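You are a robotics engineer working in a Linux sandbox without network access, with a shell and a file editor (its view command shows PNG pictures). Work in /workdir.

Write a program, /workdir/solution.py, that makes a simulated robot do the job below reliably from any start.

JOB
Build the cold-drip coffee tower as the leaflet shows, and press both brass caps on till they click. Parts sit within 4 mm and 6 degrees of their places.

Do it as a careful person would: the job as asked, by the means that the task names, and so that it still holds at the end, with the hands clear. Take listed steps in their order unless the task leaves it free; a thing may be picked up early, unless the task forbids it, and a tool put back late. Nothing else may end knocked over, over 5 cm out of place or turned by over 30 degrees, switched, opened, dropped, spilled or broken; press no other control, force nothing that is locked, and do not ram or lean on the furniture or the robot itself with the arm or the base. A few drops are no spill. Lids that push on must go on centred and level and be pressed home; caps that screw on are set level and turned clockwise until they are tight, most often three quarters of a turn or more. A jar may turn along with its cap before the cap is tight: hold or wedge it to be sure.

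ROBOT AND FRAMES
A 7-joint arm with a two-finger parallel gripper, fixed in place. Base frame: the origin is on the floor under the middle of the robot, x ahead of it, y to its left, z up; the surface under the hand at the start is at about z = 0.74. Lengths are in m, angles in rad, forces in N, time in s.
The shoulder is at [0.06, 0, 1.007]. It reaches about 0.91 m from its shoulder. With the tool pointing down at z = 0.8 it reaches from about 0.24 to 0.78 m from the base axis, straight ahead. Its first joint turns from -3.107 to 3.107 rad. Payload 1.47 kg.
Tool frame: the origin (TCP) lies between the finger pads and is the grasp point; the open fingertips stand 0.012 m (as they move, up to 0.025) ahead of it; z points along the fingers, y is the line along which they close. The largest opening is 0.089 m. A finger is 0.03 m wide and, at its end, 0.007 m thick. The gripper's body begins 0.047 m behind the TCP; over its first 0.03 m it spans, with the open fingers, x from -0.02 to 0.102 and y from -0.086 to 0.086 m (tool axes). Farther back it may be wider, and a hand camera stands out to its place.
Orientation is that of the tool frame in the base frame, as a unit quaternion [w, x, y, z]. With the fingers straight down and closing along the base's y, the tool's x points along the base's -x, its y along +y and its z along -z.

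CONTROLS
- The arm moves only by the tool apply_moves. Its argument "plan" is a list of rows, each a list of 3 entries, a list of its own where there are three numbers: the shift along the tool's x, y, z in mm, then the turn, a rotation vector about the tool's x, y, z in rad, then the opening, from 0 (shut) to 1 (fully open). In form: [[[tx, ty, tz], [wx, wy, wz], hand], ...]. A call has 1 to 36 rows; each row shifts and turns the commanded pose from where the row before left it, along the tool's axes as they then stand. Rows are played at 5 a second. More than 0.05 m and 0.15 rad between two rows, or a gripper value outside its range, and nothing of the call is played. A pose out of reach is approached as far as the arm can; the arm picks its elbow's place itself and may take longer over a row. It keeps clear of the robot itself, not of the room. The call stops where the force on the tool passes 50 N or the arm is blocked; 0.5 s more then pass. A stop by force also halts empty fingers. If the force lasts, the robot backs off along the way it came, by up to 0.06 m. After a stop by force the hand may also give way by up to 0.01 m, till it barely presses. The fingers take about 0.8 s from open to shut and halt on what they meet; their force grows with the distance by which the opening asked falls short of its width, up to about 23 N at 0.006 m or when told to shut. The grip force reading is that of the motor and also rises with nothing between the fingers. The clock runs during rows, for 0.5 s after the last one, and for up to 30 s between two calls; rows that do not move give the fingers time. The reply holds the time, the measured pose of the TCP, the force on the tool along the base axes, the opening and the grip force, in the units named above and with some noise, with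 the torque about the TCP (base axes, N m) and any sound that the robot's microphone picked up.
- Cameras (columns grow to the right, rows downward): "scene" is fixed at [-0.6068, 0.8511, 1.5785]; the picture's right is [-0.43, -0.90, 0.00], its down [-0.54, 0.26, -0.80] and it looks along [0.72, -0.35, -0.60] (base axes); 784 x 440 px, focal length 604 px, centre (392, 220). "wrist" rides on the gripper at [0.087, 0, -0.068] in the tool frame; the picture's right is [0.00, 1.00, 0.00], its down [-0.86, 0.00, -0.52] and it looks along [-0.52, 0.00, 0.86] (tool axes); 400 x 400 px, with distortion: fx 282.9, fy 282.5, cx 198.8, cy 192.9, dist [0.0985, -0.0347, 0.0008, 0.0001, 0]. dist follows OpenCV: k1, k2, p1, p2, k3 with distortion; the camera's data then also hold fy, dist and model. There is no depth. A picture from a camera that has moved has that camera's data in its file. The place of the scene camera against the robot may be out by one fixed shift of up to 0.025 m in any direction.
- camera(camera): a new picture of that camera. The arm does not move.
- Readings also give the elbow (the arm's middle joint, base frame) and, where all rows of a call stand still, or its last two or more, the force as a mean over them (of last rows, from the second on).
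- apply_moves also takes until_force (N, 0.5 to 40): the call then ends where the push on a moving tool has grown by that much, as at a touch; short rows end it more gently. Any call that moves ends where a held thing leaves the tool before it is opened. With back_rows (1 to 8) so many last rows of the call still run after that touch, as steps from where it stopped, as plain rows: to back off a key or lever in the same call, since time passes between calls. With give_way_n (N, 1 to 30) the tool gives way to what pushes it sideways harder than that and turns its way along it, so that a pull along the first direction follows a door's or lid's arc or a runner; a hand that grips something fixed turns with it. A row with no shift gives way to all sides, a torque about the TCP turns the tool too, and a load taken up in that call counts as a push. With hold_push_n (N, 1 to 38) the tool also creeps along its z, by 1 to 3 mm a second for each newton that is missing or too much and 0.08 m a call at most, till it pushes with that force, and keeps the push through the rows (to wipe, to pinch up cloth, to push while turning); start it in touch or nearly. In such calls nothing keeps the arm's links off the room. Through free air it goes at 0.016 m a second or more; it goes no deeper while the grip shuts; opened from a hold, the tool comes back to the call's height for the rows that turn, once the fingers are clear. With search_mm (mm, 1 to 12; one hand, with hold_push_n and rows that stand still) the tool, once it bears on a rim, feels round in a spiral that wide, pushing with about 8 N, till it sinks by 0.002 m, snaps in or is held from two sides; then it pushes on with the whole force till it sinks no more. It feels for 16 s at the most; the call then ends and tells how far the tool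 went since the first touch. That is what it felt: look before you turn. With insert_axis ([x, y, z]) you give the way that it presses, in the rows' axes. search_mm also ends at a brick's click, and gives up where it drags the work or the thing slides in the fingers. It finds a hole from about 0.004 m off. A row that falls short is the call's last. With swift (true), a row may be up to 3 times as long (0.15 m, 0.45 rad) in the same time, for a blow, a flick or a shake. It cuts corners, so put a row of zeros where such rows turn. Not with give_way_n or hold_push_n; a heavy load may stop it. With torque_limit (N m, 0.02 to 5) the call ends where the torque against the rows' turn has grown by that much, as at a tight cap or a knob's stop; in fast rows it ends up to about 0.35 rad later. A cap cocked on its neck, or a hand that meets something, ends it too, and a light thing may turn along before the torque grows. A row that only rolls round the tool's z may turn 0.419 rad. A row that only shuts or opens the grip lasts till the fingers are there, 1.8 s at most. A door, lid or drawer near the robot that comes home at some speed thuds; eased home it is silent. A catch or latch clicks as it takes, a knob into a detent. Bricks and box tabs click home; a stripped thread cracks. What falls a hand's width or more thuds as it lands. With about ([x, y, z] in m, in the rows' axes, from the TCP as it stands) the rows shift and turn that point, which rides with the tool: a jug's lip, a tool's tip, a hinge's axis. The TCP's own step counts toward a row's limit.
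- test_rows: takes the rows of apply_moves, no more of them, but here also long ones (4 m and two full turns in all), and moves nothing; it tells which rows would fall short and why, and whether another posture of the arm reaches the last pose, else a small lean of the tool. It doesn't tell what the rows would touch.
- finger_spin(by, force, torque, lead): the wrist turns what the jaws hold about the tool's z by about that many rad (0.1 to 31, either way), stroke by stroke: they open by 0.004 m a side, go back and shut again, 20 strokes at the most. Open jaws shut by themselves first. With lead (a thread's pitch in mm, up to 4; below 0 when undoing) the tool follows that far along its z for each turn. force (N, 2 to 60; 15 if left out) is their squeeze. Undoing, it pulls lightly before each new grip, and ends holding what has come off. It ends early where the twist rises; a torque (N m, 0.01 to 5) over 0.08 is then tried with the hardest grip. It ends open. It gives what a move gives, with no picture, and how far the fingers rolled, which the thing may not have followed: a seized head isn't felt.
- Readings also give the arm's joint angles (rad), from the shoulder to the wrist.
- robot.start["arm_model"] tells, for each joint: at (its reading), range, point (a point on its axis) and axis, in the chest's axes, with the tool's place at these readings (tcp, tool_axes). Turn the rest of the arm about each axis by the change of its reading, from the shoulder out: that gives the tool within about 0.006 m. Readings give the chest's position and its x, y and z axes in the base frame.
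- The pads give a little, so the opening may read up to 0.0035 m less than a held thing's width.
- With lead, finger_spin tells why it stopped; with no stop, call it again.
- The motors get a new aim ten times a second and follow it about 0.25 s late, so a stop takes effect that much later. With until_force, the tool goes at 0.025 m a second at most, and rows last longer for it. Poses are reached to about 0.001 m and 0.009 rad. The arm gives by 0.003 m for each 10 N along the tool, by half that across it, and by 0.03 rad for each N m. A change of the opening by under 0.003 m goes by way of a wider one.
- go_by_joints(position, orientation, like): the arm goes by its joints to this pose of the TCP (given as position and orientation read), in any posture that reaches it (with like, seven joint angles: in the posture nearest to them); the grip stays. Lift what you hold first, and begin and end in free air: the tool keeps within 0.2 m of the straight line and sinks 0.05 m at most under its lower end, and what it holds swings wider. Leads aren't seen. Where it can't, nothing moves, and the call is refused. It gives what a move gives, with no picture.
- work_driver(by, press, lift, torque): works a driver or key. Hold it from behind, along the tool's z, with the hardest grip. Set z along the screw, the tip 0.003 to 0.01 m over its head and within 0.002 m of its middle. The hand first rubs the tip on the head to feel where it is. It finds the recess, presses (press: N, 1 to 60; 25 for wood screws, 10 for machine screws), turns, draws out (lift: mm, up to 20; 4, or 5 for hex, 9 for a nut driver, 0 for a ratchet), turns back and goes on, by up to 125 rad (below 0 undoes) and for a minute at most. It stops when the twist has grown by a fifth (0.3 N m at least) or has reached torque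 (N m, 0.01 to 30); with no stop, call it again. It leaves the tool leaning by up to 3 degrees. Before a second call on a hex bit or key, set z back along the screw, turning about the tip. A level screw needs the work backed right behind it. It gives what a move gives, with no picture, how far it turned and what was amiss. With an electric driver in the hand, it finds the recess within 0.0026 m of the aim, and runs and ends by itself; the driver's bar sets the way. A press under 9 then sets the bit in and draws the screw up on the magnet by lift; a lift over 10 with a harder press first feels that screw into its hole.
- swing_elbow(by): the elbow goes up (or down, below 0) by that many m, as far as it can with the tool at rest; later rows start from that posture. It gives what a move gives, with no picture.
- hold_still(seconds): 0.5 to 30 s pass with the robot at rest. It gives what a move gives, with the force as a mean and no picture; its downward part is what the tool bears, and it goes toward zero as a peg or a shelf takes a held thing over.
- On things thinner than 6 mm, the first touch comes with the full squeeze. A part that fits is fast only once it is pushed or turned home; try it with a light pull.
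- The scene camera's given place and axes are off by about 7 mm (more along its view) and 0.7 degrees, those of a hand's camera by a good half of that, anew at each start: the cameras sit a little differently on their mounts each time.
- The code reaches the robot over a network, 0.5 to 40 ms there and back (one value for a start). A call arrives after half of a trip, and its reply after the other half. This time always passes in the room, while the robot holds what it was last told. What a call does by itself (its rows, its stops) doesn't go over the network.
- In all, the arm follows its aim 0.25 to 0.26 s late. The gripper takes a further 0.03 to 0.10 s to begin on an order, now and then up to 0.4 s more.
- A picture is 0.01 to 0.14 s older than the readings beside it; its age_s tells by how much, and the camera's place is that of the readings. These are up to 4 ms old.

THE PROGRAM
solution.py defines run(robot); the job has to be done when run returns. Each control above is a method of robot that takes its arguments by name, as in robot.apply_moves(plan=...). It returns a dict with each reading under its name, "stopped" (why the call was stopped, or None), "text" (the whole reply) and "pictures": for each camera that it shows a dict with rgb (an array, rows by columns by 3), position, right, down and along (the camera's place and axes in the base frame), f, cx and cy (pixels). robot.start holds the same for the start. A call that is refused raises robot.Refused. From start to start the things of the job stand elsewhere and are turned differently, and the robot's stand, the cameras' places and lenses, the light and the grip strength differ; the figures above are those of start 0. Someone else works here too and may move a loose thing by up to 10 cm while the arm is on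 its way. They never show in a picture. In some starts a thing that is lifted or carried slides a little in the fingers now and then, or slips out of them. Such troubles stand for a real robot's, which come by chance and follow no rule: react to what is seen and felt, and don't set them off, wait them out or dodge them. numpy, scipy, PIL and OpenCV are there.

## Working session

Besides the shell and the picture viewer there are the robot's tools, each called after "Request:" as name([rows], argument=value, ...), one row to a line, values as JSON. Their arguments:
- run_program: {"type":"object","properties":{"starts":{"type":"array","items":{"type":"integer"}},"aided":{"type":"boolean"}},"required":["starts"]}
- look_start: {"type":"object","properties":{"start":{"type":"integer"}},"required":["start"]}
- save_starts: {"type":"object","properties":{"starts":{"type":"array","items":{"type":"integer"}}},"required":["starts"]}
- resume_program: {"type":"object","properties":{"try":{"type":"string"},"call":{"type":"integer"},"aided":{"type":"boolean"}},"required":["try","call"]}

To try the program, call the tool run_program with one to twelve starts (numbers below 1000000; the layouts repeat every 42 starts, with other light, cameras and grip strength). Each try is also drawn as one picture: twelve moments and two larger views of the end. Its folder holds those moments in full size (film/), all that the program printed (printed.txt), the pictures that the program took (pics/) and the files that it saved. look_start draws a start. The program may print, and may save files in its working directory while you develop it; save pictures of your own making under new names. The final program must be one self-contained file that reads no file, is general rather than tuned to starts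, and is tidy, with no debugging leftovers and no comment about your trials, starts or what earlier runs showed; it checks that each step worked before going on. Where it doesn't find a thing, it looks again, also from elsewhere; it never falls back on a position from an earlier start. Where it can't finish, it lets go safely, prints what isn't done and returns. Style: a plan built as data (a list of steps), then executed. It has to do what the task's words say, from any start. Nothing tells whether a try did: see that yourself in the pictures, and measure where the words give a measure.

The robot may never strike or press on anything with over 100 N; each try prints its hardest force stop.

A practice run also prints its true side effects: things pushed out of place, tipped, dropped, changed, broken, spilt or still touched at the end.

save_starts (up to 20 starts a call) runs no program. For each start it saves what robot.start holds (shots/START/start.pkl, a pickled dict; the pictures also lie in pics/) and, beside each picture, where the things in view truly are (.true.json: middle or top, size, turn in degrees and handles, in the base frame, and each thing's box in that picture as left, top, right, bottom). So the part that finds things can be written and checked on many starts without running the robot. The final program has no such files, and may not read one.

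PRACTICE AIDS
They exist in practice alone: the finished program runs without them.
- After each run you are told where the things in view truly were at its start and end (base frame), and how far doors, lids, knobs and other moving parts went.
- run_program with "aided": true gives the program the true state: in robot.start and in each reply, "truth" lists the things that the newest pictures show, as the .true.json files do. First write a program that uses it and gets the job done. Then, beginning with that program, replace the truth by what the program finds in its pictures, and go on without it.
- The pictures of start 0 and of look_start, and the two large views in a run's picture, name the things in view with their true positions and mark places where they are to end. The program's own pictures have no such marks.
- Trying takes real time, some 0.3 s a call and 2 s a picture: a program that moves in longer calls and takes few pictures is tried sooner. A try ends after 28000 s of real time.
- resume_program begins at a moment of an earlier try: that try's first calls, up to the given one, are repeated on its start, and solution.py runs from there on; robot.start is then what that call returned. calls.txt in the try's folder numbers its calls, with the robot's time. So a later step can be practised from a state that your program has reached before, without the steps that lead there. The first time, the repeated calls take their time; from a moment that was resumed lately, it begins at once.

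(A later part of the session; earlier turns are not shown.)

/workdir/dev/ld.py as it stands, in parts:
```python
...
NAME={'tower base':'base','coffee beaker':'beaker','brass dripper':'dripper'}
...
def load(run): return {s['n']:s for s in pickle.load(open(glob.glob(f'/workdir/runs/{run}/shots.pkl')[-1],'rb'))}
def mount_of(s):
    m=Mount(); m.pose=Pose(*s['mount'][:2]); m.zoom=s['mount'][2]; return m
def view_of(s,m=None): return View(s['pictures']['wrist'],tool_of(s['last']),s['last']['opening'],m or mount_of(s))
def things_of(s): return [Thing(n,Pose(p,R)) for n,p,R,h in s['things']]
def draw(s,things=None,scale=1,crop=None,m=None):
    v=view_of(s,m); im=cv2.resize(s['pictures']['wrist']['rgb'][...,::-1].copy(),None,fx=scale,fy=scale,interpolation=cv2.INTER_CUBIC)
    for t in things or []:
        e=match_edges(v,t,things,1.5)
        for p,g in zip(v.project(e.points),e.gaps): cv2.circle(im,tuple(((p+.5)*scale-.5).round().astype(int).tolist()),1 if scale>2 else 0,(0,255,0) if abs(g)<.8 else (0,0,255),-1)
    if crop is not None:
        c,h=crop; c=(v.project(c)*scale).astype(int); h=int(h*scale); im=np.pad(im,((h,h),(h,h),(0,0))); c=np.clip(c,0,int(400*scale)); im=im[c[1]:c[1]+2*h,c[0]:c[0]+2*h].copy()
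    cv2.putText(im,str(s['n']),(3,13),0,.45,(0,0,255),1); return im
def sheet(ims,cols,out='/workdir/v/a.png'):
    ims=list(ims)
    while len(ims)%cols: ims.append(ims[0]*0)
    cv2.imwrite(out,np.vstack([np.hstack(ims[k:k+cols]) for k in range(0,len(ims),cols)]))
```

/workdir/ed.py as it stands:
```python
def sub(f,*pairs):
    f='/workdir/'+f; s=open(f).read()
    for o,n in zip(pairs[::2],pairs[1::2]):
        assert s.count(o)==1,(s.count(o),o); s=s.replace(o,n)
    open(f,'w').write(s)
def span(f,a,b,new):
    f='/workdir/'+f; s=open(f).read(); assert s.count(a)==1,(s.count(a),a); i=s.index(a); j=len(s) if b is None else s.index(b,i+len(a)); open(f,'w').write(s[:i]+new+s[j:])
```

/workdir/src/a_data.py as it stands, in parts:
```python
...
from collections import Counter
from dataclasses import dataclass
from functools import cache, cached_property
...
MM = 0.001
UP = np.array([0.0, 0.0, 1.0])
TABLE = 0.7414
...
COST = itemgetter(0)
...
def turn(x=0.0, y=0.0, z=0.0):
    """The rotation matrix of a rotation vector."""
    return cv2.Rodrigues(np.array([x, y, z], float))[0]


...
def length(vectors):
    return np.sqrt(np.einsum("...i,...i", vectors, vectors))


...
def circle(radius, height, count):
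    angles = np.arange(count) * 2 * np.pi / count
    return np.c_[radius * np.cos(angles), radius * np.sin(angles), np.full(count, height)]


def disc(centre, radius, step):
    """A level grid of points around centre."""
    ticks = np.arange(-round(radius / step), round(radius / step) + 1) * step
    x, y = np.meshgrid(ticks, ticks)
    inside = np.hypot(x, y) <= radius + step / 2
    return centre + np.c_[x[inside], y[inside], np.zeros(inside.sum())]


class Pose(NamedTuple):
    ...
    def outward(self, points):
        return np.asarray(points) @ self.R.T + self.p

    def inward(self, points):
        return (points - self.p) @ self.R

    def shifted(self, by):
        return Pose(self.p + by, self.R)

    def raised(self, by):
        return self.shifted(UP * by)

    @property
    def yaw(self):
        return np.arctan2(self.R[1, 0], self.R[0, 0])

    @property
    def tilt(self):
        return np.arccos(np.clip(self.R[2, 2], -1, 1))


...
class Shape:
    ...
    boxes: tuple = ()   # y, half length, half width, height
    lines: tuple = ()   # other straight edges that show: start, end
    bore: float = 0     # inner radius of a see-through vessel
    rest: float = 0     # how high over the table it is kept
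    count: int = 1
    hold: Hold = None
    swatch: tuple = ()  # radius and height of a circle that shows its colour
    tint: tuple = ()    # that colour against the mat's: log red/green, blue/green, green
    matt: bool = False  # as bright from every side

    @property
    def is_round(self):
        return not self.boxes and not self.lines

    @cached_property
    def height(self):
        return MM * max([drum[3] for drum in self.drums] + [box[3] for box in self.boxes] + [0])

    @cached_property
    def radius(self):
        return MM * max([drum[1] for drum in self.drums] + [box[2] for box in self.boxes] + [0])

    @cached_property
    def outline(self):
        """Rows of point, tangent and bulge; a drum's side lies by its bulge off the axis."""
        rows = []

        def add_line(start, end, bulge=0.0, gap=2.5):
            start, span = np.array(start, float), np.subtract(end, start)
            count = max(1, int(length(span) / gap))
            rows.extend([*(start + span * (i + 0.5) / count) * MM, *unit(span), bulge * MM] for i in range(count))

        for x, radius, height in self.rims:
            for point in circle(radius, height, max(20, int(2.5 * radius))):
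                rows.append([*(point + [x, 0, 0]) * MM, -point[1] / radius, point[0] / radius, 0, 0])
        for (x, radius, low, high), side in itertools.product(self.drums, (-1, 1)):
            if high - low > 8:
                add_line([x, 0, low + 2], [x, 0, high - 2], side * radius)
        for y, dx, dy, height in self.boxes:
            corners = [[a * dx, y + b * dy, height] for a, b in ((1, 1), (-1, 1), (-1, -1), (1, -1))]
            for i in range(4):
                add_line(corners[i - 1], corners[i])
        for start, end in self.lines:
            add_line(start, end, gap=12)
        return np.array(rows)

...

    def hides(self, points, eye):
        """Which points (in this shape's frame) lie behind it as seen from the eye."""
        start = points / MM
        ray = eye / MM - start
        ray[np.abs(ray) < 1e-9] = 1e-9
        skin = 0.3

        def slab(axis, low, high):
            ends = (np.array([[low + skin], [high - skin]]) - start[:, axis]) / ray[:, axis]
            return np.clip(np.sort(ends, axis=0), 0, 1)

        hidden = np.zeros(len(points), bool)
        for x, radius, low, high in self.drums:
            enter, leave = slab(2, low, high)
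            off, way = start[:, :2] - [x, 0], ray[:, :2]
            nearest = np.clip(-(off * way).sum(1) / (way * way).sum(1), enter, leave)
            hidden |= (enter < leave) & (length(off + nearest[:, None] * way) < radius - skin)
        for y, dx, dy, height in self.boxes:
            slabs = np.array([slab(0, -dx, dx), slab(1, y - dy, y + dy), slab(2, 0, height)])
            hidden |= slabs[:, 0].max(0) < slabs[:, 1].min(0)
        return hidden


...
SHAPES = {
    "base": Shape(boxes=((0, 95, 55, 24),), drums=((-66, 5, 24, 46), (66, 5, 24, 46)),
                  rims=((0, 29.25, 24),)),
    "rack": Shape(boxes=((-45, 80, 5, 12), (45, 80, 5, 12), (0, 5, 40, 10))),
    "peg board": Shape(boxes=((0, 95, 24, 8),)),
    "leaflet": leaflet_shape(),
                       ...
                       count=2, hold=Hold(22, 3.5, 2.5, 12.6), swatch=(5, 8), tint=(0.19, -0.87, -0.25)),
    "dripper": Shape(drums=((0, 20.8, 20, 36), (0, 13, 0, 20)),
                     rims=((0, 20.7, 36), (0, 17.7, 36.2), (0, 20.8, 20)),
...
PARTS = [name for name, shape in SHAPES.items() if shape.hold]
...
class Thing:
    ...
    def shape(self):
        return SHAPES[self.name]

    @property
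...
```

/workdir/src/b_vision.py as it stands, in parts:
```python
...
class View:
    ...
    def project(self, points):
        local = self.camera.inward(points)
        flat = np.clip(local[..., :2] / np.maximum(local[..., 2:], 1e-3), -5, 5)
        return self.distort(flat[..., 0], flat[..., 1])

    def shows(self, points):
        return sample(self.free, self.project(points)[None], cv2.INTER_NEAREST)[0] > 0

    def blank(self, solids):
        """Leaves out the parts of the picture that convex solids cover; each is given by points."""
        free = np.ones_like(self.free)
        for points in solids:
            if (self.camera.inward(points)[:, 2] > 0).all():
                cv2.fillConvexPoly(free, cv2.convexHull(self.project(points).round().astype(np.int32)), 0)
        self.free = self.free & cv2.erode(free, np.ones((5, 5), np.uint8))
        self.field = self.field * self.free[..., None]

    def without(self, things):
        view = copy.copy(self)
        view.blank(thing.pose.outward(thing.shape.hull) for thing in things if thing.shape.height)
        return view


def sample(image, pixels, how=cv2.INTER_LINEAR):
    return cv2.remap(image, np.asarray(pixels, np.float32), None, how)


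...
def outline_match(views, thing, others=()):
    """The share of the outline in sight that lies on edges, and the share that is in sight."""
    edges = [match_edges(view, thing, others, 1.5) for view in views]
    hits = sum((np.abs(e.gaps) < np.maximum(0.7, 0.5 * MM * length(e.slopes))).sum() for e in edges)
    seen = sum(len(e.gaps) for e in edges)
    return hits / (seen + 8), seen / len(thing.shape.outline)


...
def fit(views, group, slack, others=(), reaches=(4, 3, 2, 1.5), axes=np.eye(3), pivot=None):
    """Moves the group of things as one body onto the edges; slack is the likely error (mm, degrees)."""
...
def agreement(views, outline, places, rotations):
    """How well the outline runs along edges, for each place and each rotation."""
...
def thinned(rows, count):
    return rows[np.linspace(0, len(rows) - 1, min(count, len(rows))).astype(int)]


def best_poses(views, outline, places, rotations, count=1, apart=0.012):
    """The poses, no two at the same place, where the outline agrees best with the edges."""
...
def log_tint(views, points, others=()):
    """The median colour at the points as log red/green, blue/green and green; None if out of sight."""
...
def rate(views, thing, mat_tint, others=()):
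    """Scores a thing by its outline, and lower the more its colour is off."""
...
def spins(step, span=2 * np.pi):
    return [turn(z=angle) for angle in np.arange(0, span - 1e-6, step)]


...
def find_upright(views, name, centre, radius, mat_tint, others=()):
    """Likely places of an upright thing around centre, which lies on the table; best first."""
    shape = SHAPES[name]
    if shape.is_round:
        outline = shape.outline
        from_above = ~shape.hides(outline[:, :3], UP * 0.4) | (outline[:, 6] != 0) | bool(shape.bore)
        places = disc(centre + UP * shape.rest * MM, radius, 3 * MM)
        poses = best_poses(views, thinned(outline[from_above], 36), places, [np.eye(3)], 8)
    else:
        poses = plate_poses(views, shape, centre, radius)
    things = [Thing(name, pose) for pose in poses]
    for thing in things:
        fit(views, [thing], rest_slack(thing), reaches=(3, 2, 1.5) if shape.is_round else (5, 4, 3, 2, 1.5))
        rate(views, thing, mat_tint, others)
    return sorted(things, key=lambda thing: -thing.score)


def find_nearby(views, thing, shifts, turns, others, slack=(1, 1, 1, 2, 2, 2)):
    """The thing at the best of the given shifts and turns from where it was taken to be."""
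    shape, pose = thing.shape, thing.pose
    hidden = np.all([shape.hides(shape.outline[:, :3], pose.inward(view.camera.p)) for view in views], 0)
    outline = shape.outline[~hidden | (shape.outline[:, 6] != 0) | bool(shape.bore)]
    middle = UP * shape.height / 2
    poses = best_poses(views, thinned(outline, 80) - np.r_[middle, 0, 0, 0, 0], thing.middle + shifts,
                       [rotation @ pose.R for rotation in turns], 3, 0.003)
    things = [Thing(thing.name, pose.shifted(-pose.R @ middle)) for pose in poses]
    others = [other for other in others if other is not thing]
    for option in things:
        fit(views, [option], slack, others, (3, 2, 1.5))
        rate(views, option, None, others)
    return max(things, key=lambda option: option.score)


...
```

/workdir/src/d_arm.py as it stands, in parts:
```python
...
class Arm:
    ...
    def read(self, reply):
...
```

View /workdir/v/a.png

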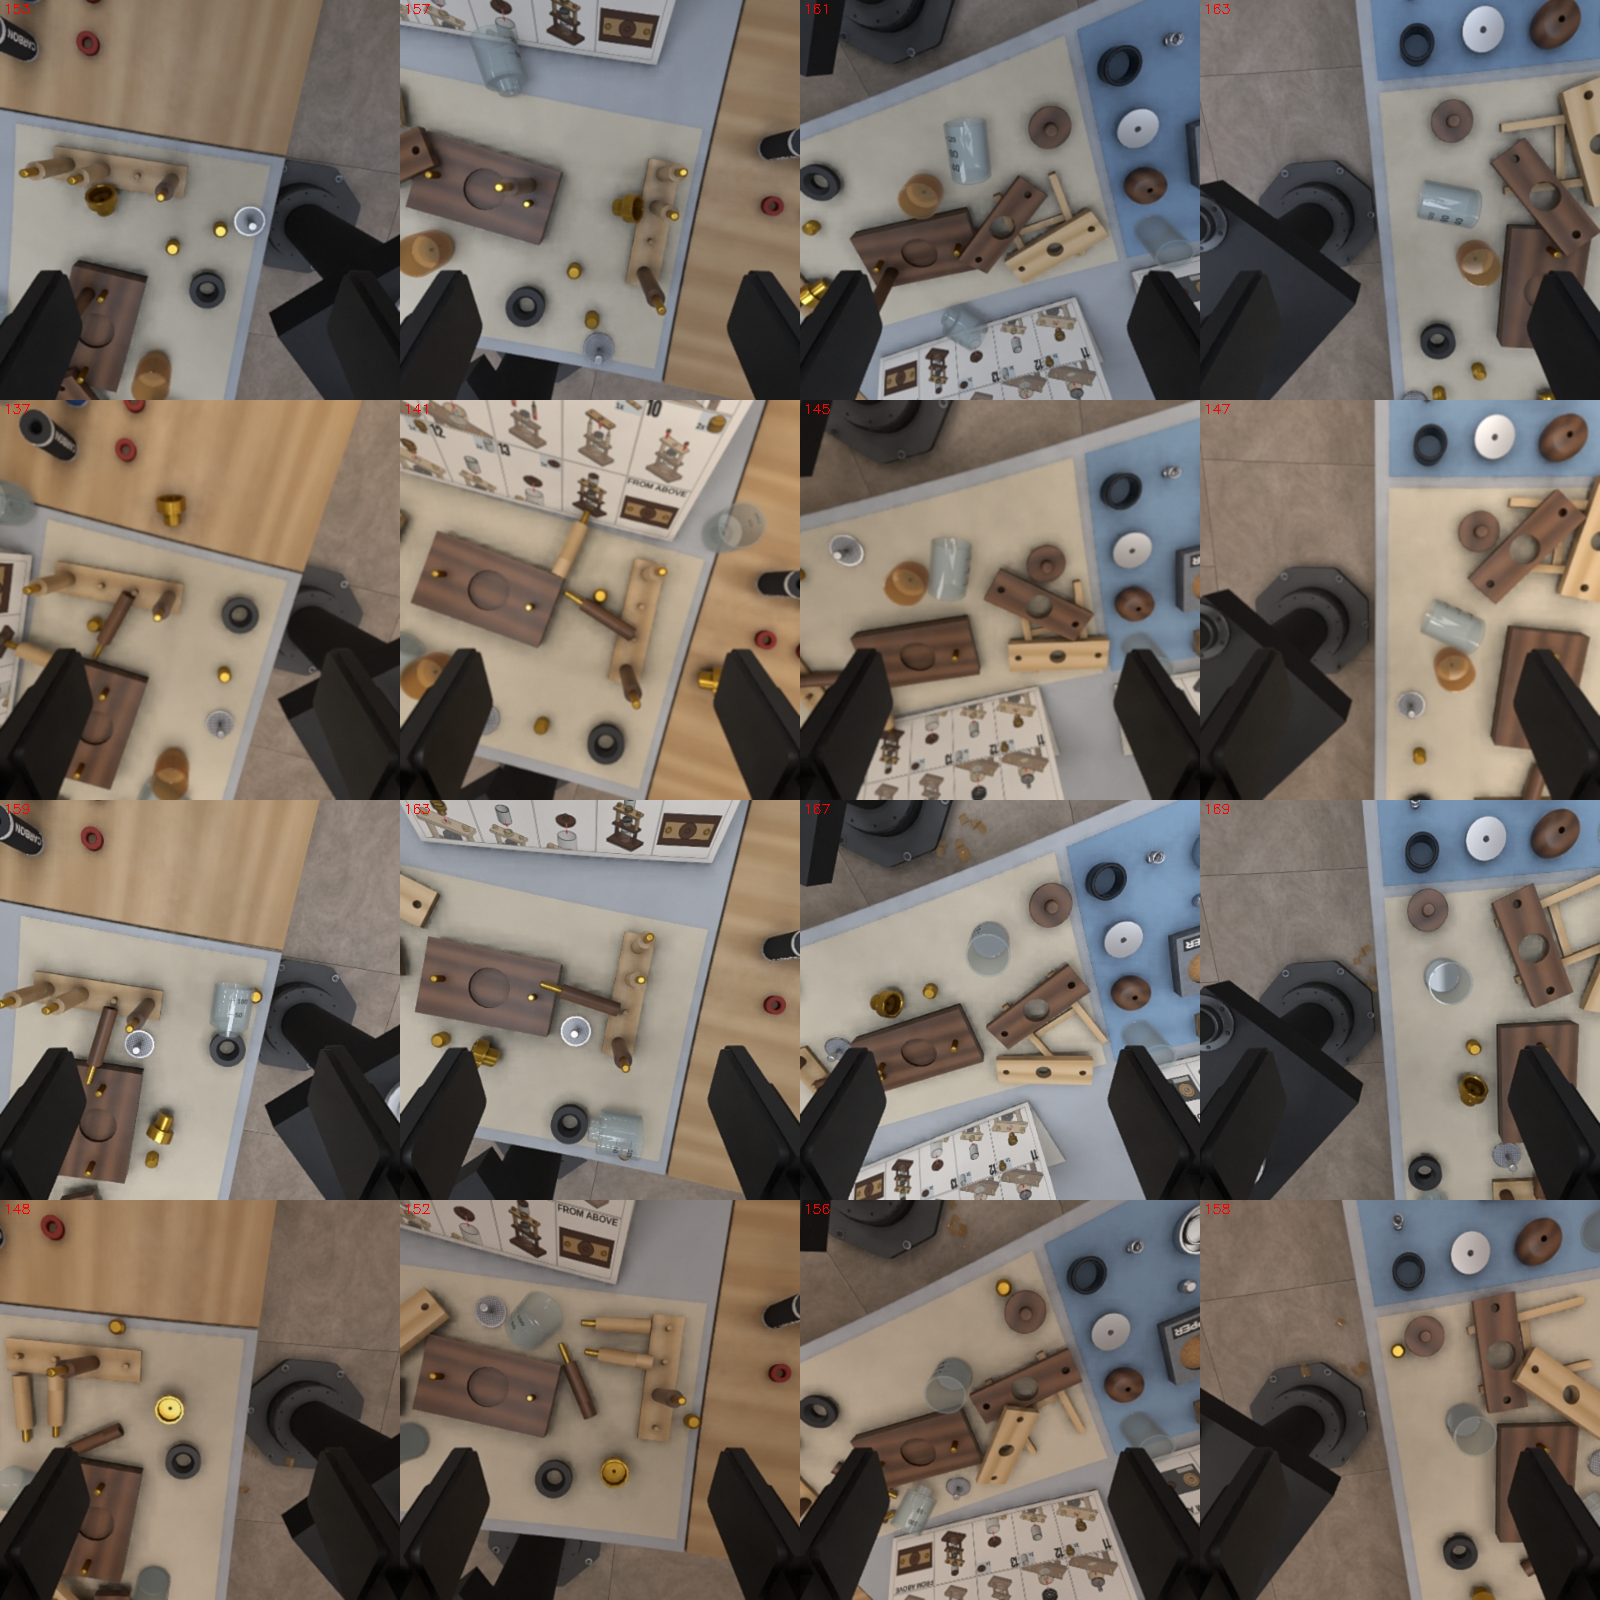

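```bash
cd /workdir && python - <<'E'
from ed import *
sub('src/a_data.py','''    def hides(self, points, eye):''','''    @cached_property
    def attitudes(self):
        """The ways in which a round part can lie: its tilt, and the height of its middle."""
        profile = np.array([(side * radius, height) for _, radius, *ends in self.drums
                            for height in ends for side in (-1, 1)]) * MM - [0, self.height / 2]
        hull = ConvexHull(profile)
        return sorted((np.arctan2(out, -up), -offset)
                      for (out, up, offset), face in zip(hull.equations, profile[hull.simplices])
                      if out > -1e-9 and np.clip(0, *np.sort(face @ [-up, out])) ** 2 < (0.1 * self.height) ** 2)

    def hides(self, points, eye):''')
sub('src/a_data.py','np.arctan2(out, -up)','np.arctan2(abs(out), -up)')
sub('src/b_vision.py','''def find_nearby(''','''def find_fallen(views, name, floors, mat_tint, others):
    """Likely poses of a round part that lies, leans or stands on or a little above floors (centre, radius)."""
    shape = SHAPES[name]
    middle = UP * shape.height / 2
    step = min(0.2, 0.008 / shape.height)
    found = []
    for tilt, height in shape.attitudes:
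        outline = thinned(shape.outline_from([middle + 0.4 * turn(y=tilt)[2]]), 40) - np.r_[middle, 0, 0, 0, 0]
        rotations = [spin @ turn(y=tilt) for spin in spins(step if np.sin(tilt) > 0.1 else 2 * np.pi)]
        for view, (centre, radius) in itertools.product(views, floors):
            bare = view.without(other for other in others if other.middle[2] > centre[2])
            for rough in best_poses([bare], outline, disc(centre + UP * height, radius, 4 * MM), rotations, 2):
                ray = view.camera.p - rough.p
                places = np.vstack([disc(rough.p + ray * rise / ray[2], 2 * MM, 2 * MM)
                                    for rise in np.arange(-3, 30, 3) * MM])
                leans = [rough.R @ turn(x=a * step / 2, y=b * step) for a in range(-2, 3) for b in range(-4, 5)]
                pose = best_poses(views, outline, places, leans)[0]
                found.append((-agreement(views, outline, pose.p[None], pose.R[None]).item(), pose))
    things = [Thing(name, pose.shifted(-pose.R @ middle)) for _, pose in sorted(found, key=COST)[:16]]
    for thing in things:
        fit(views, [thing], (5, 5, 5, 10, 10, 10), others)
        rate(views, thing, mat_tint, others)
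    return sorted(things, key=lambda thing: -thing.score)


def find_nearby(''','''        outline = shape.outline
        from_above = ~shape.hides(outline[:, :3], UP * 0.4) | (outline[:, 6] != 0) | bool(shape.bore)
''','','thinned(outline[from_above], 36)','thinned(shape.outline_from([UP * 0.4]), 36)',
'''    hidden = np.all([shape.hides(shape.outline[:, :3], pose.inward(view.camera.p)) for view in views], 0)
    outline = shape.outline[~hidden | (shape.outline[:, 6] != 0) | bool(shape.bore)]
''','''    outline = shape.outline_from([pose.inward(view.camera.p) for view in views])
''')
sub('src/a_data.py','''    def hides(self, points, eye):''','''    def outline_from(self, eyes):
        """The rows of the outline that show from any of these places."""
        hidden = np.all([self.hides(self.outline[:, :3], eye) for eye in eyes], 0)
        return self.outline[~hidden | (self.outline[:, 6] != 0) | bool(self.bore)]

    def hides(self, points, eye):''')
E
cat > dev/tfallen.py <<'E'
exec(open('/workdir/dev/ld.py').read())
def scene(run):
    S=load(run); L=list(S.values()); first=[s for s in L if s['step']][0]; m=mount_of(first); th=things_of(first)
    old=[view_of(s,m) for s in L if not s['step']]
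    if run.startswith('014'): A=[s for s in L if s['step']==('after',)]
    else:
        i=[k for k,s in enumerate(L) if 'look_round<take_stock' in s['who']][0]; A=L[i:i+8]+L[i-3:i]
    T={}
    for s in A:
        for x in s['truth']:
            n=NAME.get(x['name'],x['name'])
            if n in PARTS and x['centre'][2]>.7: T[n,tuple(np.round(x['centre'],2))]=dict(x,name=n)
    known=[t for t in th if t.name not in PARTS]
    for x in T.values():
        if x['tilt']<20: known.append(Thing(x['name'],Pose(x['centre']-UP*SHAPES[x['name']].height/2,turn(z=np.radians(x['yaw'])))))
    mat=log_tint(old,th[0].pose.outward(np.vstack([circle(r,0,40) for r in (.115,.13,.145)])))
    return A,[view_of(s,m) for s in A],old,known,[x for x in T.values() if x['tilt']>=20],mat
if __name__=='__main__':
  ims=[]
  for run in sys.argv[2:]:
    A,V,old,known,F,mat=scene(run); base=known[0]
    for name in sorted({x['name'] for x in F}):
        t0=time.time(); C=find_fallen(V[:8],name,[(base.pose.p,.45),(base.pose.p+UP*.024,.1)],mat,known); U=[]
        for t in C:
            if all(length(t.middle-u.middle)>.006 or t.pose.R[:,2]@u.pose.R[:,2]<.9 for u in U): U.append(t)
        def d(t):
            x=min((x for x in F if x['name']==name),key=lambda x:length(t.middle-x['centre'])); return f"{t.score:.2f}/{outline_match(V[:8],t,known)[0]:.2f}/old{outline_match(old,t)[0]:.2f} d{length(t.middle-x['centre'])*1000:.0f} t{np.degrees(t.pose.tilt):.0f}/{x['tilt']}"
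        print(run,name,' | '.join(d(t) for t in U[:3]),round(time.time()-t0),flush=True)
        t=U[0]; near=sorted([i for i,v in enumerate(V) if v.shows(t.pose.outward(t.shape.hull)).mean()>.9],key=lambda i:length(V[i].camera.p-t.middle))[:1]
        for i in near: ims+=[draw(A[i],x,2.6,(t.middle,60),V[0].mount) for x in (None,[t])]
  sheet(ims,4,f'/workdir/v/{sys.argv[1]}.png')
E
export OMP_NUM_THREADS=1 OPENBLAS_NUM_THREADS=1; python -c "
exec(open('dev/ld.py').read())
for n in PARTS:
    if SHAPES[n].is_round: print(n,[(round(np.degrees(a)),round(h*1000)) for a,h in SHAPES[n].attitudes])"
python dev/tfallen.py a 014_start1 014_start11 013_start8 > /tmp/o1 2>&1 & python dev/tfallen.py b 014_start2 014_start3 013_start9 013_start14 > /tmp/o2 2>&1; wait; cat /tmp/o1 /tmp/o2 | cut -c1-200
```

```text
beaker [(0, 39), (90, 28), (180, 39)]
dark post [(0, 60), (90, 11), (180, 60)]
pale post [(0, 51), (90, 11), (180, 51)]
grounds cup [(0, 27), (66, 29), (90, 28), (180, 27)]
mesh filter [(0, 15), (122, 13), (180, 15)]
drip ring [(0, 8), (90, 28), (180, 8)]
brass cap [(0, 8), (90, 11), (132, 11), (180, 8)]
dripper [(0, 18), (69, 19), (90, 21), (180, 18)]
water flask [(0, 37), (47, 37), (90, 29), (180, 37)]
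flask lid [(0, 14), (56, 29), (90, 29), (141, 17), (180, 14)]
014_start1 beaker 0.58/0.58/old0.01 d1 t90/90 | 0.30/0.30/old0.30 d230 t179/90 | 0.20/0.22/old0.21 d215 t172/90 18
014_start1 dripper 0.35/0.35/old0.11 d3 t174/57 | 0.20/0.30/old0.27 d210 t158/57 | 0.16/0.38/old0.35 d227 t11/57 19
014_start1 water flask 0.39/0.39/old0.38 d162 t61/90 | 0.35/0.35/old0.38 d159 t62/90 | 0.32/0.33/old0.24 d529 t93/90 27
014_start11 beaker 0.28/0.28/old0.15 d325 t166/90 | 0.25/0.25/old0.26 d263 t178/90 | 0.22/0.23/old0.23 d286 t179/90 16
014_start11 dark post 0.62/0.62/old0.05 d3 t99/97 | 0.24/0.26/old0.22 d144 t75/97 | 0.23/0.25/old0.19 d202 t79/97 26
014_start11 dripper 0.16/0.22/old0.22 d96 t167/66 | 0.13/0.30/old0.32 d173 t14/66 | 0.10/0.54/old0.50 d713 t178/66 19
014_start11 pale post 0.52/0.54/old0.05 d111 t100/95 | 0.48/0.48/old0.38 d100 t90/95 | 0.41/0.42/old0.03 d2 t93/95 22
013_start8 pale post 0.43/0.60/old0.01 d2 t89/90 | 0.33/0.33/old0.24 d179 t73/90 | 0.33/0.38/old0.29 d228 t169/90 21
014_start2 dark post 0.72/0.72/old0.04 d0 t84/84 | 0.66/0.66/old0.06 d32 t96/84 | 0.24/0.25/old0.21 d112 t76/84 25
014_start2 dripper 0.28/0.28/old0.08 d4 t157/66 | 0.23/0.53/old0.41 d385 t68/66 | 0.21/0.30/old0.25 d430 t167/66 19
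014_start2 water flask 0.48/0.48/old0.46 d408 t61/90 | 0.43/0.44/old0.33 d530 t90/90 | 0.35/0.36/old0.28 d577 t90/90 27
014_start3 dark post 0.82/0.82/old0.04 d2 t88/90 | 0.29/0.29/old0.20 d178 t74/90 | 0.25/0.25/old0.20 d431 t174/90 25
014_start3 pale post 0.69/0.72/old0.04 d74 t88/96 | 0.62/0.63/old0.06 d1 t94/96 | 0.44/0.44/old0.15 d479 t169/90 24
014_start3 water flask 0.33/0.33/old0.28 d110 t65/45 | 0.27/0.27/old0.26 d435 t176/45 | 0.27/0.27/old0.04 d144 t102/45 31
013_start9 beaker 0.58/0.58/old0.01 d1 t91/90 | 0.31/0.32/old0.31 d550 t179/90 | 0.26/0.26/old0.27 d558 t175/90 18
013_start14 dripper 0.18/0.24/old0.26 d220 t158/66 | 0.17/0.40/old0.38 d156 t7/66 | 0.09/0.45/old0.43 d725 t169/66 19
```

```bash
cd /workdir && cat > /tmp/t.py <<'E'
__name__='x'
exec(open('/workdir/dev/tfallen.py').read())
ims=[]
for run,names in (('014_start1',['water flask']),('014_start11',['dripper','beaker']),('014_start2',['water flask','dripper']),('013_start14',['dripper'])):
    A,V,old,known,F,mat=scene(run)
    for x in F:
        if x['name'] not in names: continue
        sh=SHAPES[x['name']]; C=[]
        for sp in spins(.15):
            R=sp@turn(y=np.radians(x['tilt'])); t=Thing(x['name'],Pose(x['centre']-R[:,2]*sh.height/2,R)); C.append((agreement(V,sh.outline,t.pose.p[None],R[None]).item(),t))
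        a,t=max(C,key=COST); fit(V,[t],(.3,.3,.3,.3,.3,5),known); print(run,x['name'],a,outline_match(V[:8],t,known),(t.middle-x['centre'])*1000)
        near=sorted([i for i,v in enumerate(V) if v.shows(t.pose.outward(t.shape.hull)).mean()>.95],key=lambda i:length(V[i].camera.p-t.middle))[:2]
        for i in near:
            h=int(sh.height*.75/V[i].camera.inward(t.middle)[2]*283+8); ims+=[cv2.resize(draw(A[i],y,4,(t.middle,h),V[0].mount),(330,330),interpolation=cv2.INTER_AREA) for y in (None,[t])]
sheet(ims,4)
E
export OMP_NUM_THREADS=1 OPENBLAS_NUM_THREADS=1; python /tmp/t.py
```

```text
014_start1 water flask 0.1512116609566542 (np.float64(0.32332155477031804), 3.5682539682539685) [-0.24 -0.39  0.47]
014_start11 beaker 0.36696277877256683 (np.float64(0.4454183266932271), 4.890196078431373) [-0.68 -0.26  0.64]
014_start11 dripper 0.3407659487239914 (np.float64(0.5981873111782477), 1.9341317365269461) [-0.17 -0.06  0.17]
014_start2 dripper 0.5076713973834991 (np.float64(0.6470588235294118), 5.1437125748503) [-0.1  -0.03  0.21]
014_start2 water flask 0.20640566391157997 (np.float64(0.4234375), 4.038095238095238) [ 0.27 -0.1   0.43]
013_start14 dripper 0.46625976194292557 (np.float64(0.522248243559719), 2.5089820359281436) [ 0.25  0.11 -0.23]
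```

View /workdir/v/a.png

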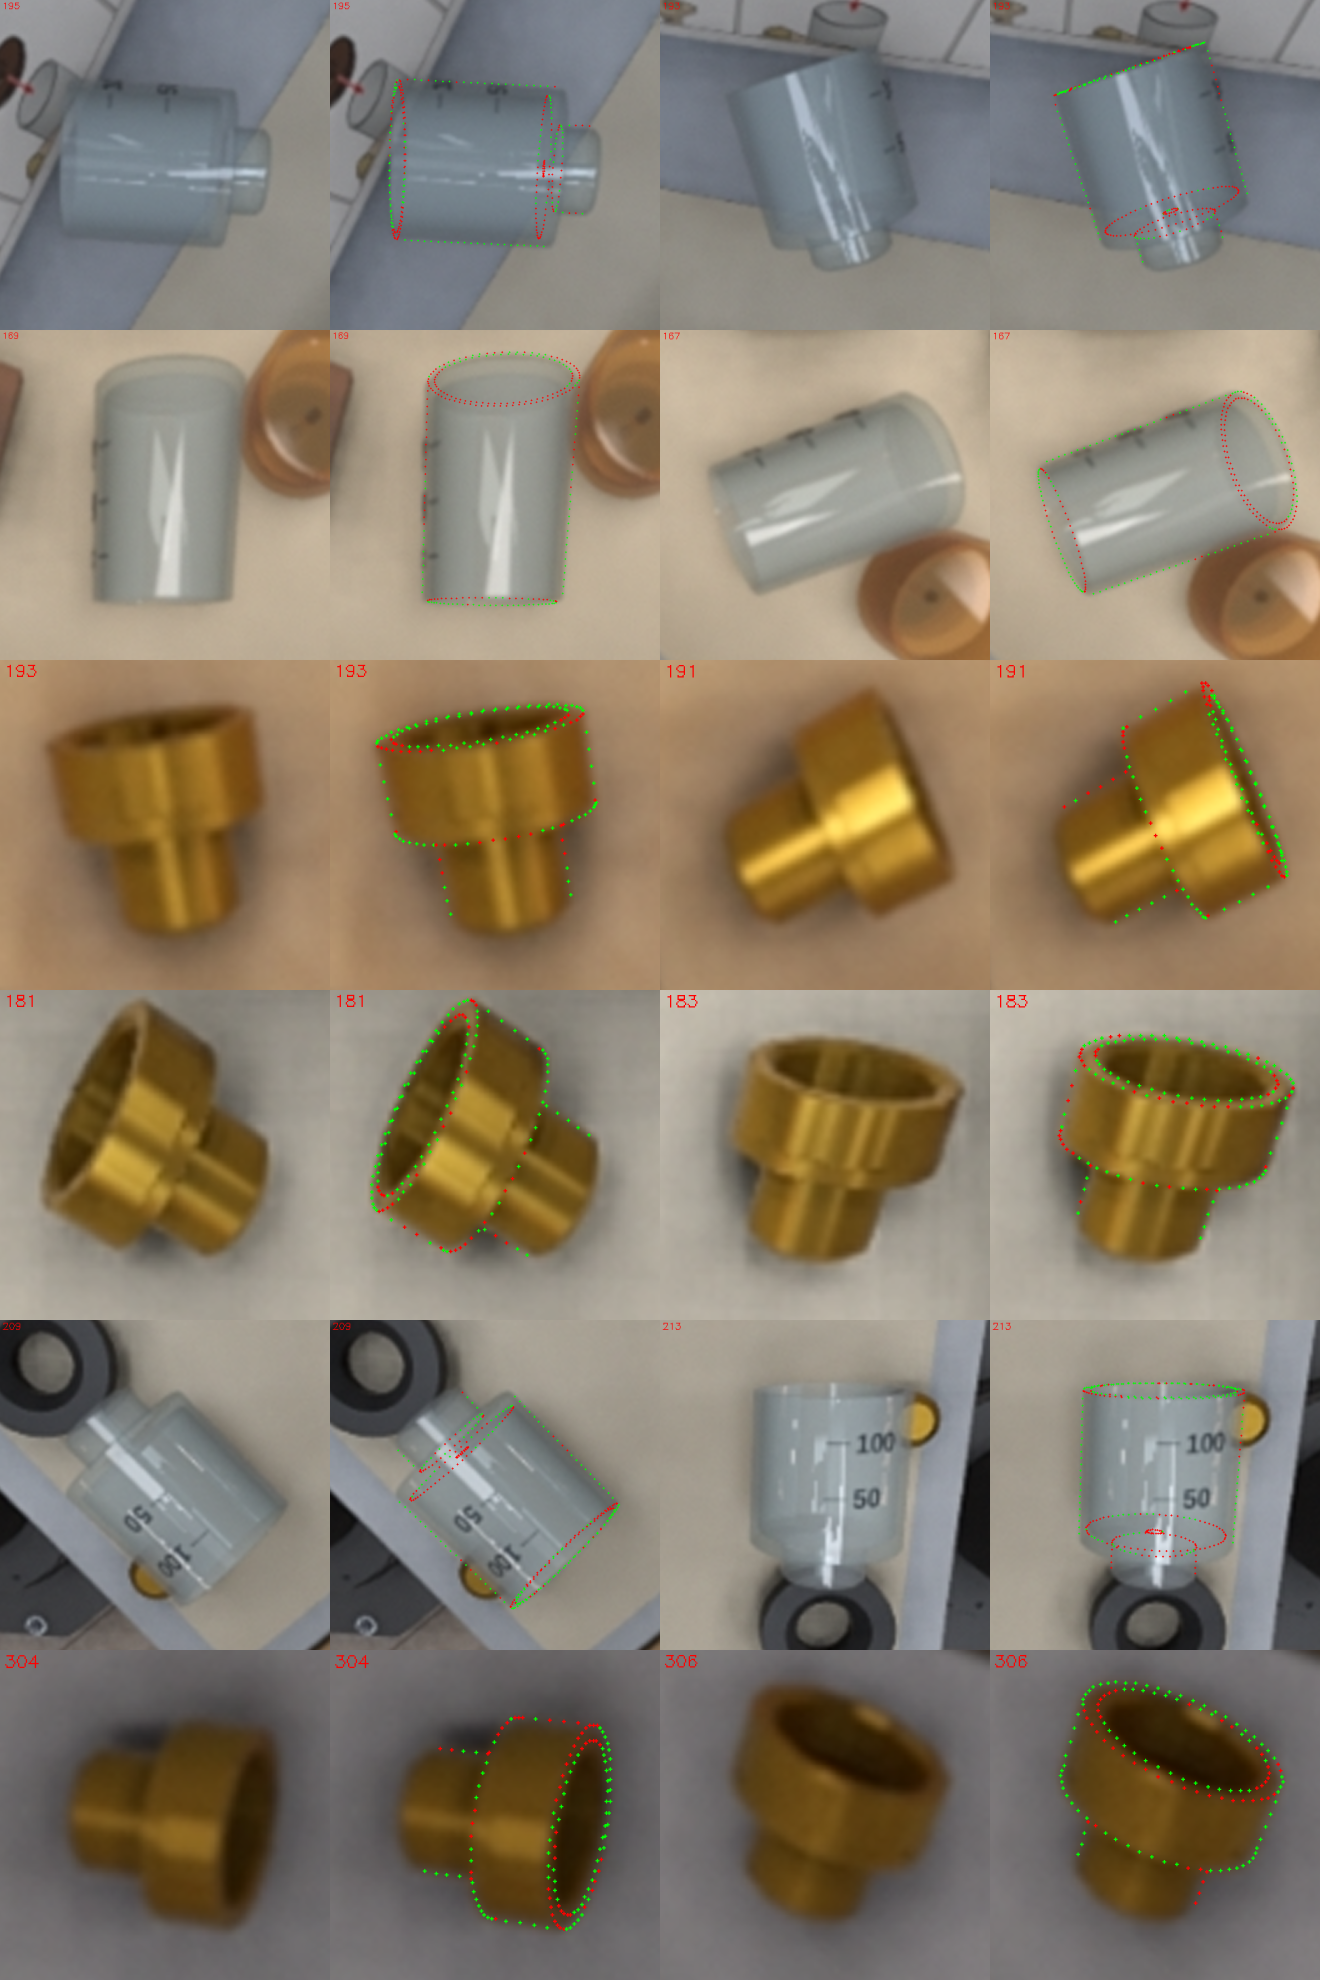

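```bash
cd /workdir && python - <<'E'
from ed import *
sub('src/a_data.py','from dataclasses import dataclass','from dataclasses import dataclass, replace',
'''    @cached_property
    def attitudes(self):''','''    @cached_property
    def toppled(self):
        """As it looks when it is not upright: its outside alone."""
        ends = {height: (0, radius - 0.3, height) for _, radius, *ends in sorted(self.drums) for height in ends}
        return replace(self, rims=tuple(ends.values()), bore=0, matt=False, spacing=5) if self.is_round else self

    @cached_property
    def attitudes(self):''',
'''    matt: bool = False  # as bright from every side
''','''    matt: bool = False  # as bright from every side
    spacing: float = 2.5  # of the outline's points along the rims
''','max(20, int(2.5 * radius))','int(6.25 * max(8, radius) / self.spacing)',
'''        return SHAPES[self.name]
''','''        return SHAPES[self.name] if self.is_upright else SHAPES[self.name].toppled
''','''    @property
    def shape(self):''','''    @property
    def is_upright(self):
        return self.pose.R[2, 2] > 0.88

    @property
    def shape(self):''','(0, 13, 0, 20)','(0, 12.3, 0, 20)')
sub('src/b_vision.py','''        self.free = self.free & cv2.erode(free, np.ones((5, 5), np.uint8))
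        self.field = self.field * self.free[..., None]
''','''        self.keep(cv2.erode(free, np.ones((5, 5))))

    def keep(self, mask):
        self.free = self.free & mask
        self.field = self.field * self.free[..., None]
''','''def sample(image,''','''    def since(self, earlier):
        """This view without what an earlier one from the same place shows too."""
        pixels = np.dstack(np.indices(self.free.shape)[::-1])
        rays = np.dstack([(pixels - self.centre) / self.focal, np.ones(self.free.shape)]) @ self.camera.R.T
        points = self.camera.p + rays * (TABLE - self.camera.p[2]) / np.minimum(rays[..., 2:], -0.1)
        old_pixels = np.clip(pixels + earlier.project(points) - self.project(points), 0, pixels[-1, -1])
        new, old = (np.log(cv2.GaussianBlur(image, (0, 0), 1.5) + 20)
                    for image in (self.image, sample(earlier.image, old_pixels)))
        old += np.median(new - old, (0, 1))
        change = np.maximum(new - cv2.dilate(old, np.ones((5, 5))), cv2.erode(old, np.ones((5, 5))) - new)
        changed = cv2.erode(np.uint8(change.max(2) > 0.035) & self.free, np.ones((3, 3)))
        view = copy.copy(self)
        view.keep(cv2.dilate(changed, np.ones((21, 21))))
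        return view


def sample(image,''')
sub('src/b_vision.py','''        return view


    def since(''','''        return view

    def since(''','def find_fallen(views, name, floors, mat_tint, others):','def find_fallen(views, clues, name, floors, mat_tint, others):','''    shape = SHAPES[name]
    middle = UP * shape.height / 2
    step''','''    shape = SHAPES[name].toppled
    middle = UP * shape.height / 2
    step''','itertools.product(views, floors)','itertools.product(clues, floors)',
'thinned(shape.outline_from([middle + 0.4 * turn(y=tilt)[2]]), 40)','thinned(shape.outline_from([middle + 0.4 * turn(y=tilt + off)[2] for off in (-0.5, 0.5)]), 50)')
sub('dev/tfallen.py','find_fallen(V[:8],name','find_fallen(V[:8],[v.since(min(old,key=lambda o:length(o.camera.p-v.camera.p))) for v in V[:8]],name')
E
cat > /tmp/t.py <<'E'
__name__='x'
exec(open('/workdir/dev/tfallen.py').read())
ims=[]
for run in ('014_start1','014_start11','013_start14'):
    A,V,old,known,F,mat=scene(run)
    for v in V[2:7]:
        c=v.since(min(old,key=lambda o:length(o.camera.p-v.camera.p))).without([t for t in known]); ims.append(cv2.resize((v.image*(.35+.65*c.free[...,None])).clip(0,255).astype(np.uint8)[...,::-1],(310,310)))
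sheet(ims,5,'v/c.png')
E
export OMP_NUM_THREADS=1 OPENBLAS_NUM_THREADS=1; python /tmp/t.py
python dev/tfallen.py a 014_start1 014_start11 013_start8 > /tmp/o1 2>&1 & python dev/tfallen.py b 014_start2 014_start3 013_start9 013_start14 > /tmp/o2 2>&1; wait; cat /tmp/o1 /tmp/o2 | cut -c1-200
```

```text
014_start1 beaker 0.78/0.78/old0.02 d1 t90/90 | 0.47/0.47/old0.02 d6 t101/90 | 0.42/0.42/old0.06 d343 t88/90 22
014_start1 dripper 0.51/0.64/old0.10 d1 t58/57 | 0.33/0.33/old0.09 d5 t30/57 | 0.27/0.27/old0.11 d11 t164/57 24
014_start1 water flask 0.56/0.56/old0.04 d1 t89/90 | 0.53/0.53/old0.06 d13 t90/90 | 0.34/0.34/old0.02 d333 t90/90 33
014_start11 beaker 0.65/0.65/old0.03 d1 t90/90 | 0.64/0.64/old0.03 d1 t90/90 | 0.52/0.52/old0.03 d598 t67/90 20
014_start11 dark post 0.69/0.69/old0.06 d2 t96/97 | 0.31/0.31/old0.04 d16 t108/97 | 0.29/0.32/old0.03 d115 t99/97 29
014_start11 dripper 0.30/0.30/old0.04 d6 t173/66 | 0.30/0.30/old0.02 d5 t12/66 | 0.27/0.27/old0.02 d6 t164/66 23
014_start11 pale post 0.56/0.56/old0.06 d111 t100/95 | 0.52/0.52/old0.06 d101 t102/95 | 0.50/0.50/old0.06 d128 t90/95 24
013_start8 pale post 0.60/0.60/old0.02 d2 t91/90 | 0.44/0.44/old0.28 d177 t86/90 | 0.44/0.44/old0.03 d22 t86/90 25
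014_start2 dark post 0.74/0.74/old0.03 d0 t83/84 | 0.69/0.69/old0.05 d32 t97/84 | 0.38/0.38/old0.03 d20 t77/84 33
014_start2 dripper 0.69/0.69/old0.05 d0 t67/66 | 0.27/0.27/old0.08 d3 t167/66 | 0.27/0.27/old0.05 d7 t161/66 25
014_start2 water flask 0.63/0.63/old0.07 d1 t89/90 | 0.55/0.55/old0.05 d15 t91/90 | 0.27/0.27/old0.17 d22 t42/90 34
014_start3 dark post 0.82/0.82/old0.04 d2 t90/90 | 0.60/0.60/old0.03 d32 t91/90 | 0.39/0.46/old0.07 d102 t91/90 30
014_start3 pale post 0.68/0.68/old0.06 d1 t97/96 | 0.66/0.66/old0.03 d74 t92/96 | 0.64/0.64/old0.03 d82 t91/96 25
014_start3 water flask 0.67/0.67/old0.05 d1 t45/45 | 0.25/0.26/old0.03 d133 t41/45 | 0.17/0.20/old0.10 d219 t165/45 33
013_start9 beaker 0.79/0.79/old0.00 d0 t91/90 | 0.45/0.45/old0.03 d17 t94/90 | 0.43/0.43/old0.03 d12 t105/90 21
013_start14 dripper 0.61/0.61/old0.04 d2 t69/66 | 0.28/0.28/old0.03 d13 t130/66 | 0.27/0.27/old0.02 d8 t161/66 20
```

View /workdir/v/c.png

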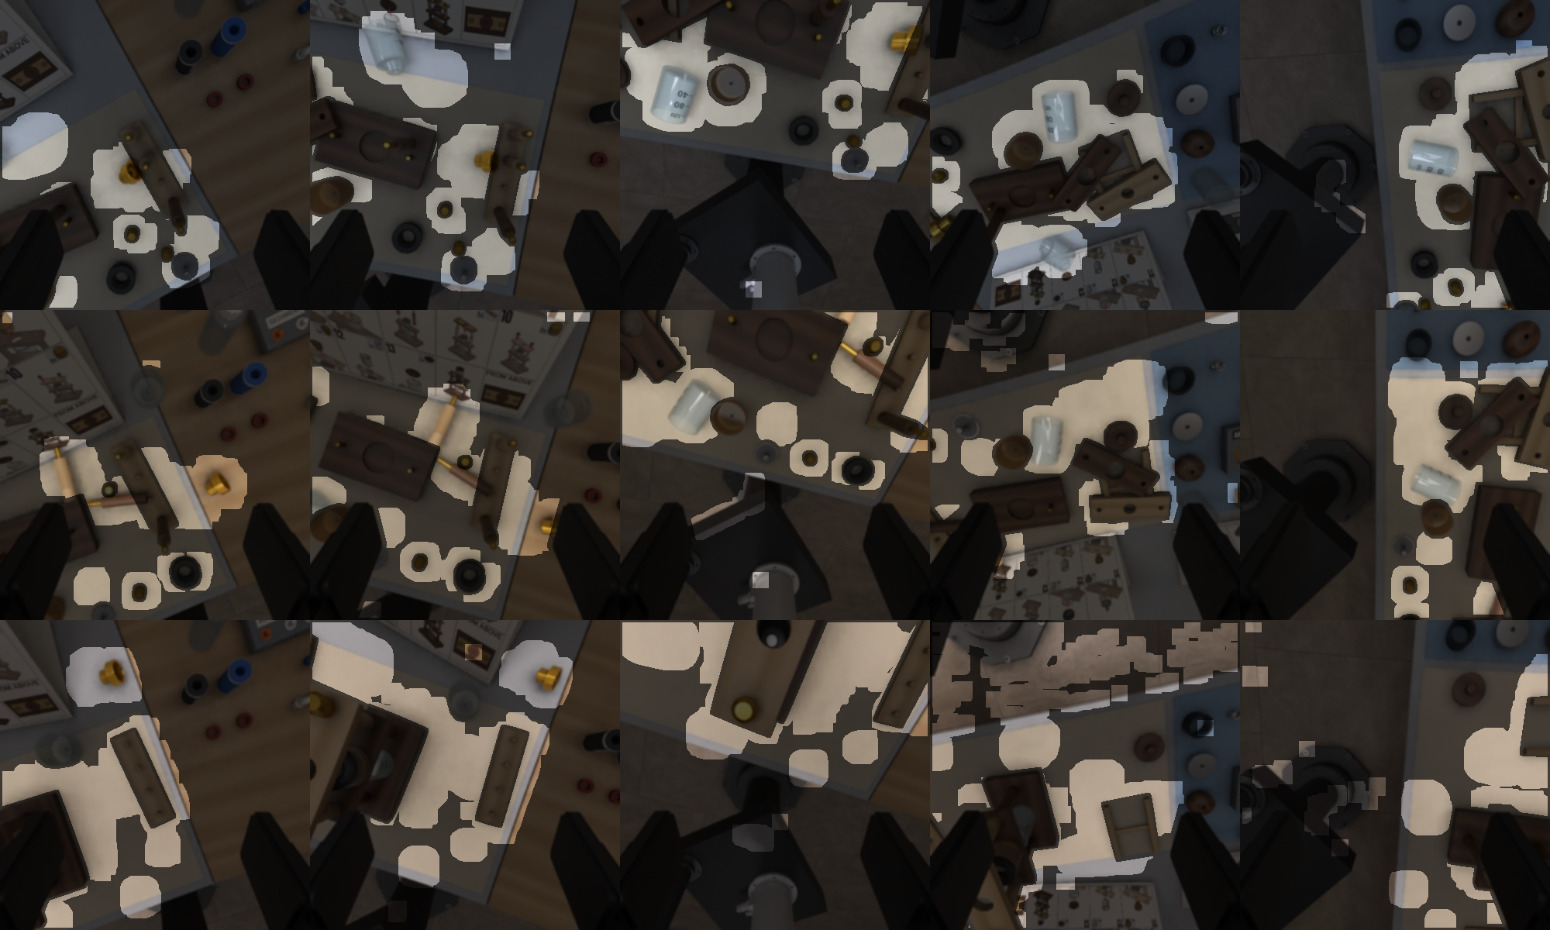

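```bash
cd /workdir && cat > /tmp/t.py <<'E'
__name__='x'
exec(open('/workdir/dev/tfallen.py').read())
ims=[]
for run in ('014_start1','014_start11','014_start2','014_start3','013_start8','013_start9'):
    A,V,old,known,F,mat=scene(run)
    L=[t for t in known if t.name in('beaker','water flask')]
    for x in F:
        if x['name']=='dripper': continue
        sh=SHAPES[x['name']].toppled; C=[]
        for sp in spins(.05):
            R=sp@turn(y=np.radians(x['tilt'])); t=Thing(x['name'],Pose(x['centre']-R[:,2]*sh.height/2,R)); C.append((agreement(V,sh.outline,t.pose.p[None],R[None]).item(),t))
        a,t=max(C,key=COST); fit(V,[t],(1,1,1,1,1,5),known); L.append(t)
        if 'post' in t.name:
            i=min([i for i,v in enumerate(V) if v.shows(t.pose.outward(t.shape.hull)).mean()>.95],key=lambda i:length(V[i].camera.p-t.middle)); ims.append(draw(A[i],[t],3.5,(t.pose.outward(UP*.075),45),V[0].mount))
    for t in L:
        r,h=(2,t.shape.height/MM-10) if 'post' in t.name else (18,t.shape.height/MM)
        o=[k for k in known if k is not t]
        f=lambda z,W:log_tint(W,t.pose.outward(circle(r,z,12)*MM),o)
        print(run,t.name,round(np.degrees(t.pose.tilt)),f(0 if r>2 else 10,V[:8])-f(h,V[:8]),f(0 if r>2 else 10,V)-f(h,V))
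sheet(ims,4)
E
export OMP_NUM_THREADS=1 OPENBLAS_NUM_THREADS=1; python /tmp/t.py; grep -h HELD runs/01[23]_start{4,6,13,11,8,14}/log.txt 2>/dev/null | awk '{for(i=1;i<=NF;i++) if($i=="tilt" && ($(i+1)>2 || $NF!~/=[01]$/)) print}' | cut -c12-150 | head -40
```

```text
014_start1 beaker 90 [-0.    0.01 -0.16] [-0.01  0.01 -0.21]
014_start1 water flask 89 [ 0.03 -0.01  0.  ] [ 0.07 -0.08  0.11]
014_start11 water flask 0 [-0.06  0.06 -0.03] [-0.07  0.06  0.03]
014_start11 beaker 89 [ 0.   -0.01 -0.21] [-0.   -0.   -0.21]
014_start11 pale post 95 [-0.1   0.61  0.56] [-0.1   0.66  0.42]
014_start11 dark post 97 [-0.02  0.68 -0.3 ] [ 0.01  0.71 -0.43]
014_start2 beaker 0 [-0.03  0.08 -0.05] [-0.05  0.07 -0.2 ]
014_start2 dark post 84 [ 0.02  0.6  -0.55] [ 0.    0.73 -0.43]
014_start2 water flask 89 [ 0.03 -0.02 -0.21] [ 0.03 -0.01 -0.2 ]
014_start3 beaker 0 [-0.04  0.07 -0.12] [-0.05  0.08 -0.19]
014_start3 dark post 90 [-0.01  0.73 -0.23] [ 0.09  0.58 -0.42]
014_start3 pale post 96 [-0.07  0.57  0.22] [-0.07  0.65  0.21]
014_start3 pale post 91 [0.01 0.42 0.05] [-0.02  0.53  0.08]
014_start3 water flask 45 [ 0.01 -0.01 -0.11] [ 0.   -0.   -0.11]
HELD mesh filter moved [ 2.2 -0.  -0.1] [0.  5.2 0. ] s=0.73/0.49 tilt 5.1 dT=[0.8 0.  0.2] tiltT=0
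HELD dark shelf moved [-0.6  0.   3.3] [ 0.  -3.3  0.1] s=0.88/0.73 tilt 3.3 dT=[-0.5 -0.5 -0.1] tiltT=3
HELD mesh filter moved [2.3 0.  0.4] [-0.   5.2  0. ] s=0.69/0.48 tilt 4.9 dT=[ 0.4  0.8 -0.8] tiltT=0
HELD mesh filter moved [ 2.3 -0.  -1.4] [ 0.1  5.2 -0. ] s=0.67/0.49 tilt 5.0 dT=[0.3 0.4 0.6] tiltT=0
HELD dark post moved [-1.8  0.2  0.2] [-0.1 -1.5 -0. ] s=0.72/0.52 tilt 1.7 dT=[-0.6 -1.2 -0.1] tiltT=3
HELD dripper moved [-0.2 -0.1 -0.5] [ 0.1 -0.3 -0. ] s=0.54/0.57 tilt 0.3 dT=[ 1.  -0.3  0.5] tiltT=5
HELD dark post moved [-7.9 -0.3 -4.6] [ 0.3 -6.6  0.1] s=0.66/0.51 tilt 6.6 dT=[-0.8 -2.3  3.8] tiltT=0
HELD dark post moved [-4.9  0.2 -2.3] [-0.2 -4.5 -0. ] s=0.66/0.51 tilt 4.5 dT=[-1.3 -2.8  5.5] tiltT=4
HELD dark post moved [ 7.7 -0.5  7.5] [0.3 8.1 0.1] s=0.78/0.54 tilt 8.4 dT=[-0.9 -2.3 -1.8] tiltT=9
HELD mesh filter moved [-2.  -0.   0.9] [ 0.  -5.5  0. ] s=0.66/0.40 tilt 5.2 dT=[-0.  -0.3  1.5] tiltT=0
HELD pale shelf moved [-0.4 -0.   0.8] [-0.1 -0.7 -0.1] s=0.62/0.63 tilt 0.9 dT=[-0.7 -0.7 -0.6] tiltT=3Traceback (most recent call last):
  File "/tmp/t.py", line 19, in <module>
    print(run,t.name,round(np.degrees(t.pose.tilt)),f(0 if r>2 else 10,V[:8])-f(h,V[:8]),f(0 if r>2 else 10,V)-f(h,V))
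                                                    ~~~~~~~~~~~~~~~~~~~~~~~~~^~~~~~~~~~~
TypeError: unsupported operand type(s) for -: 'NoneType' and 'NoneType'
```

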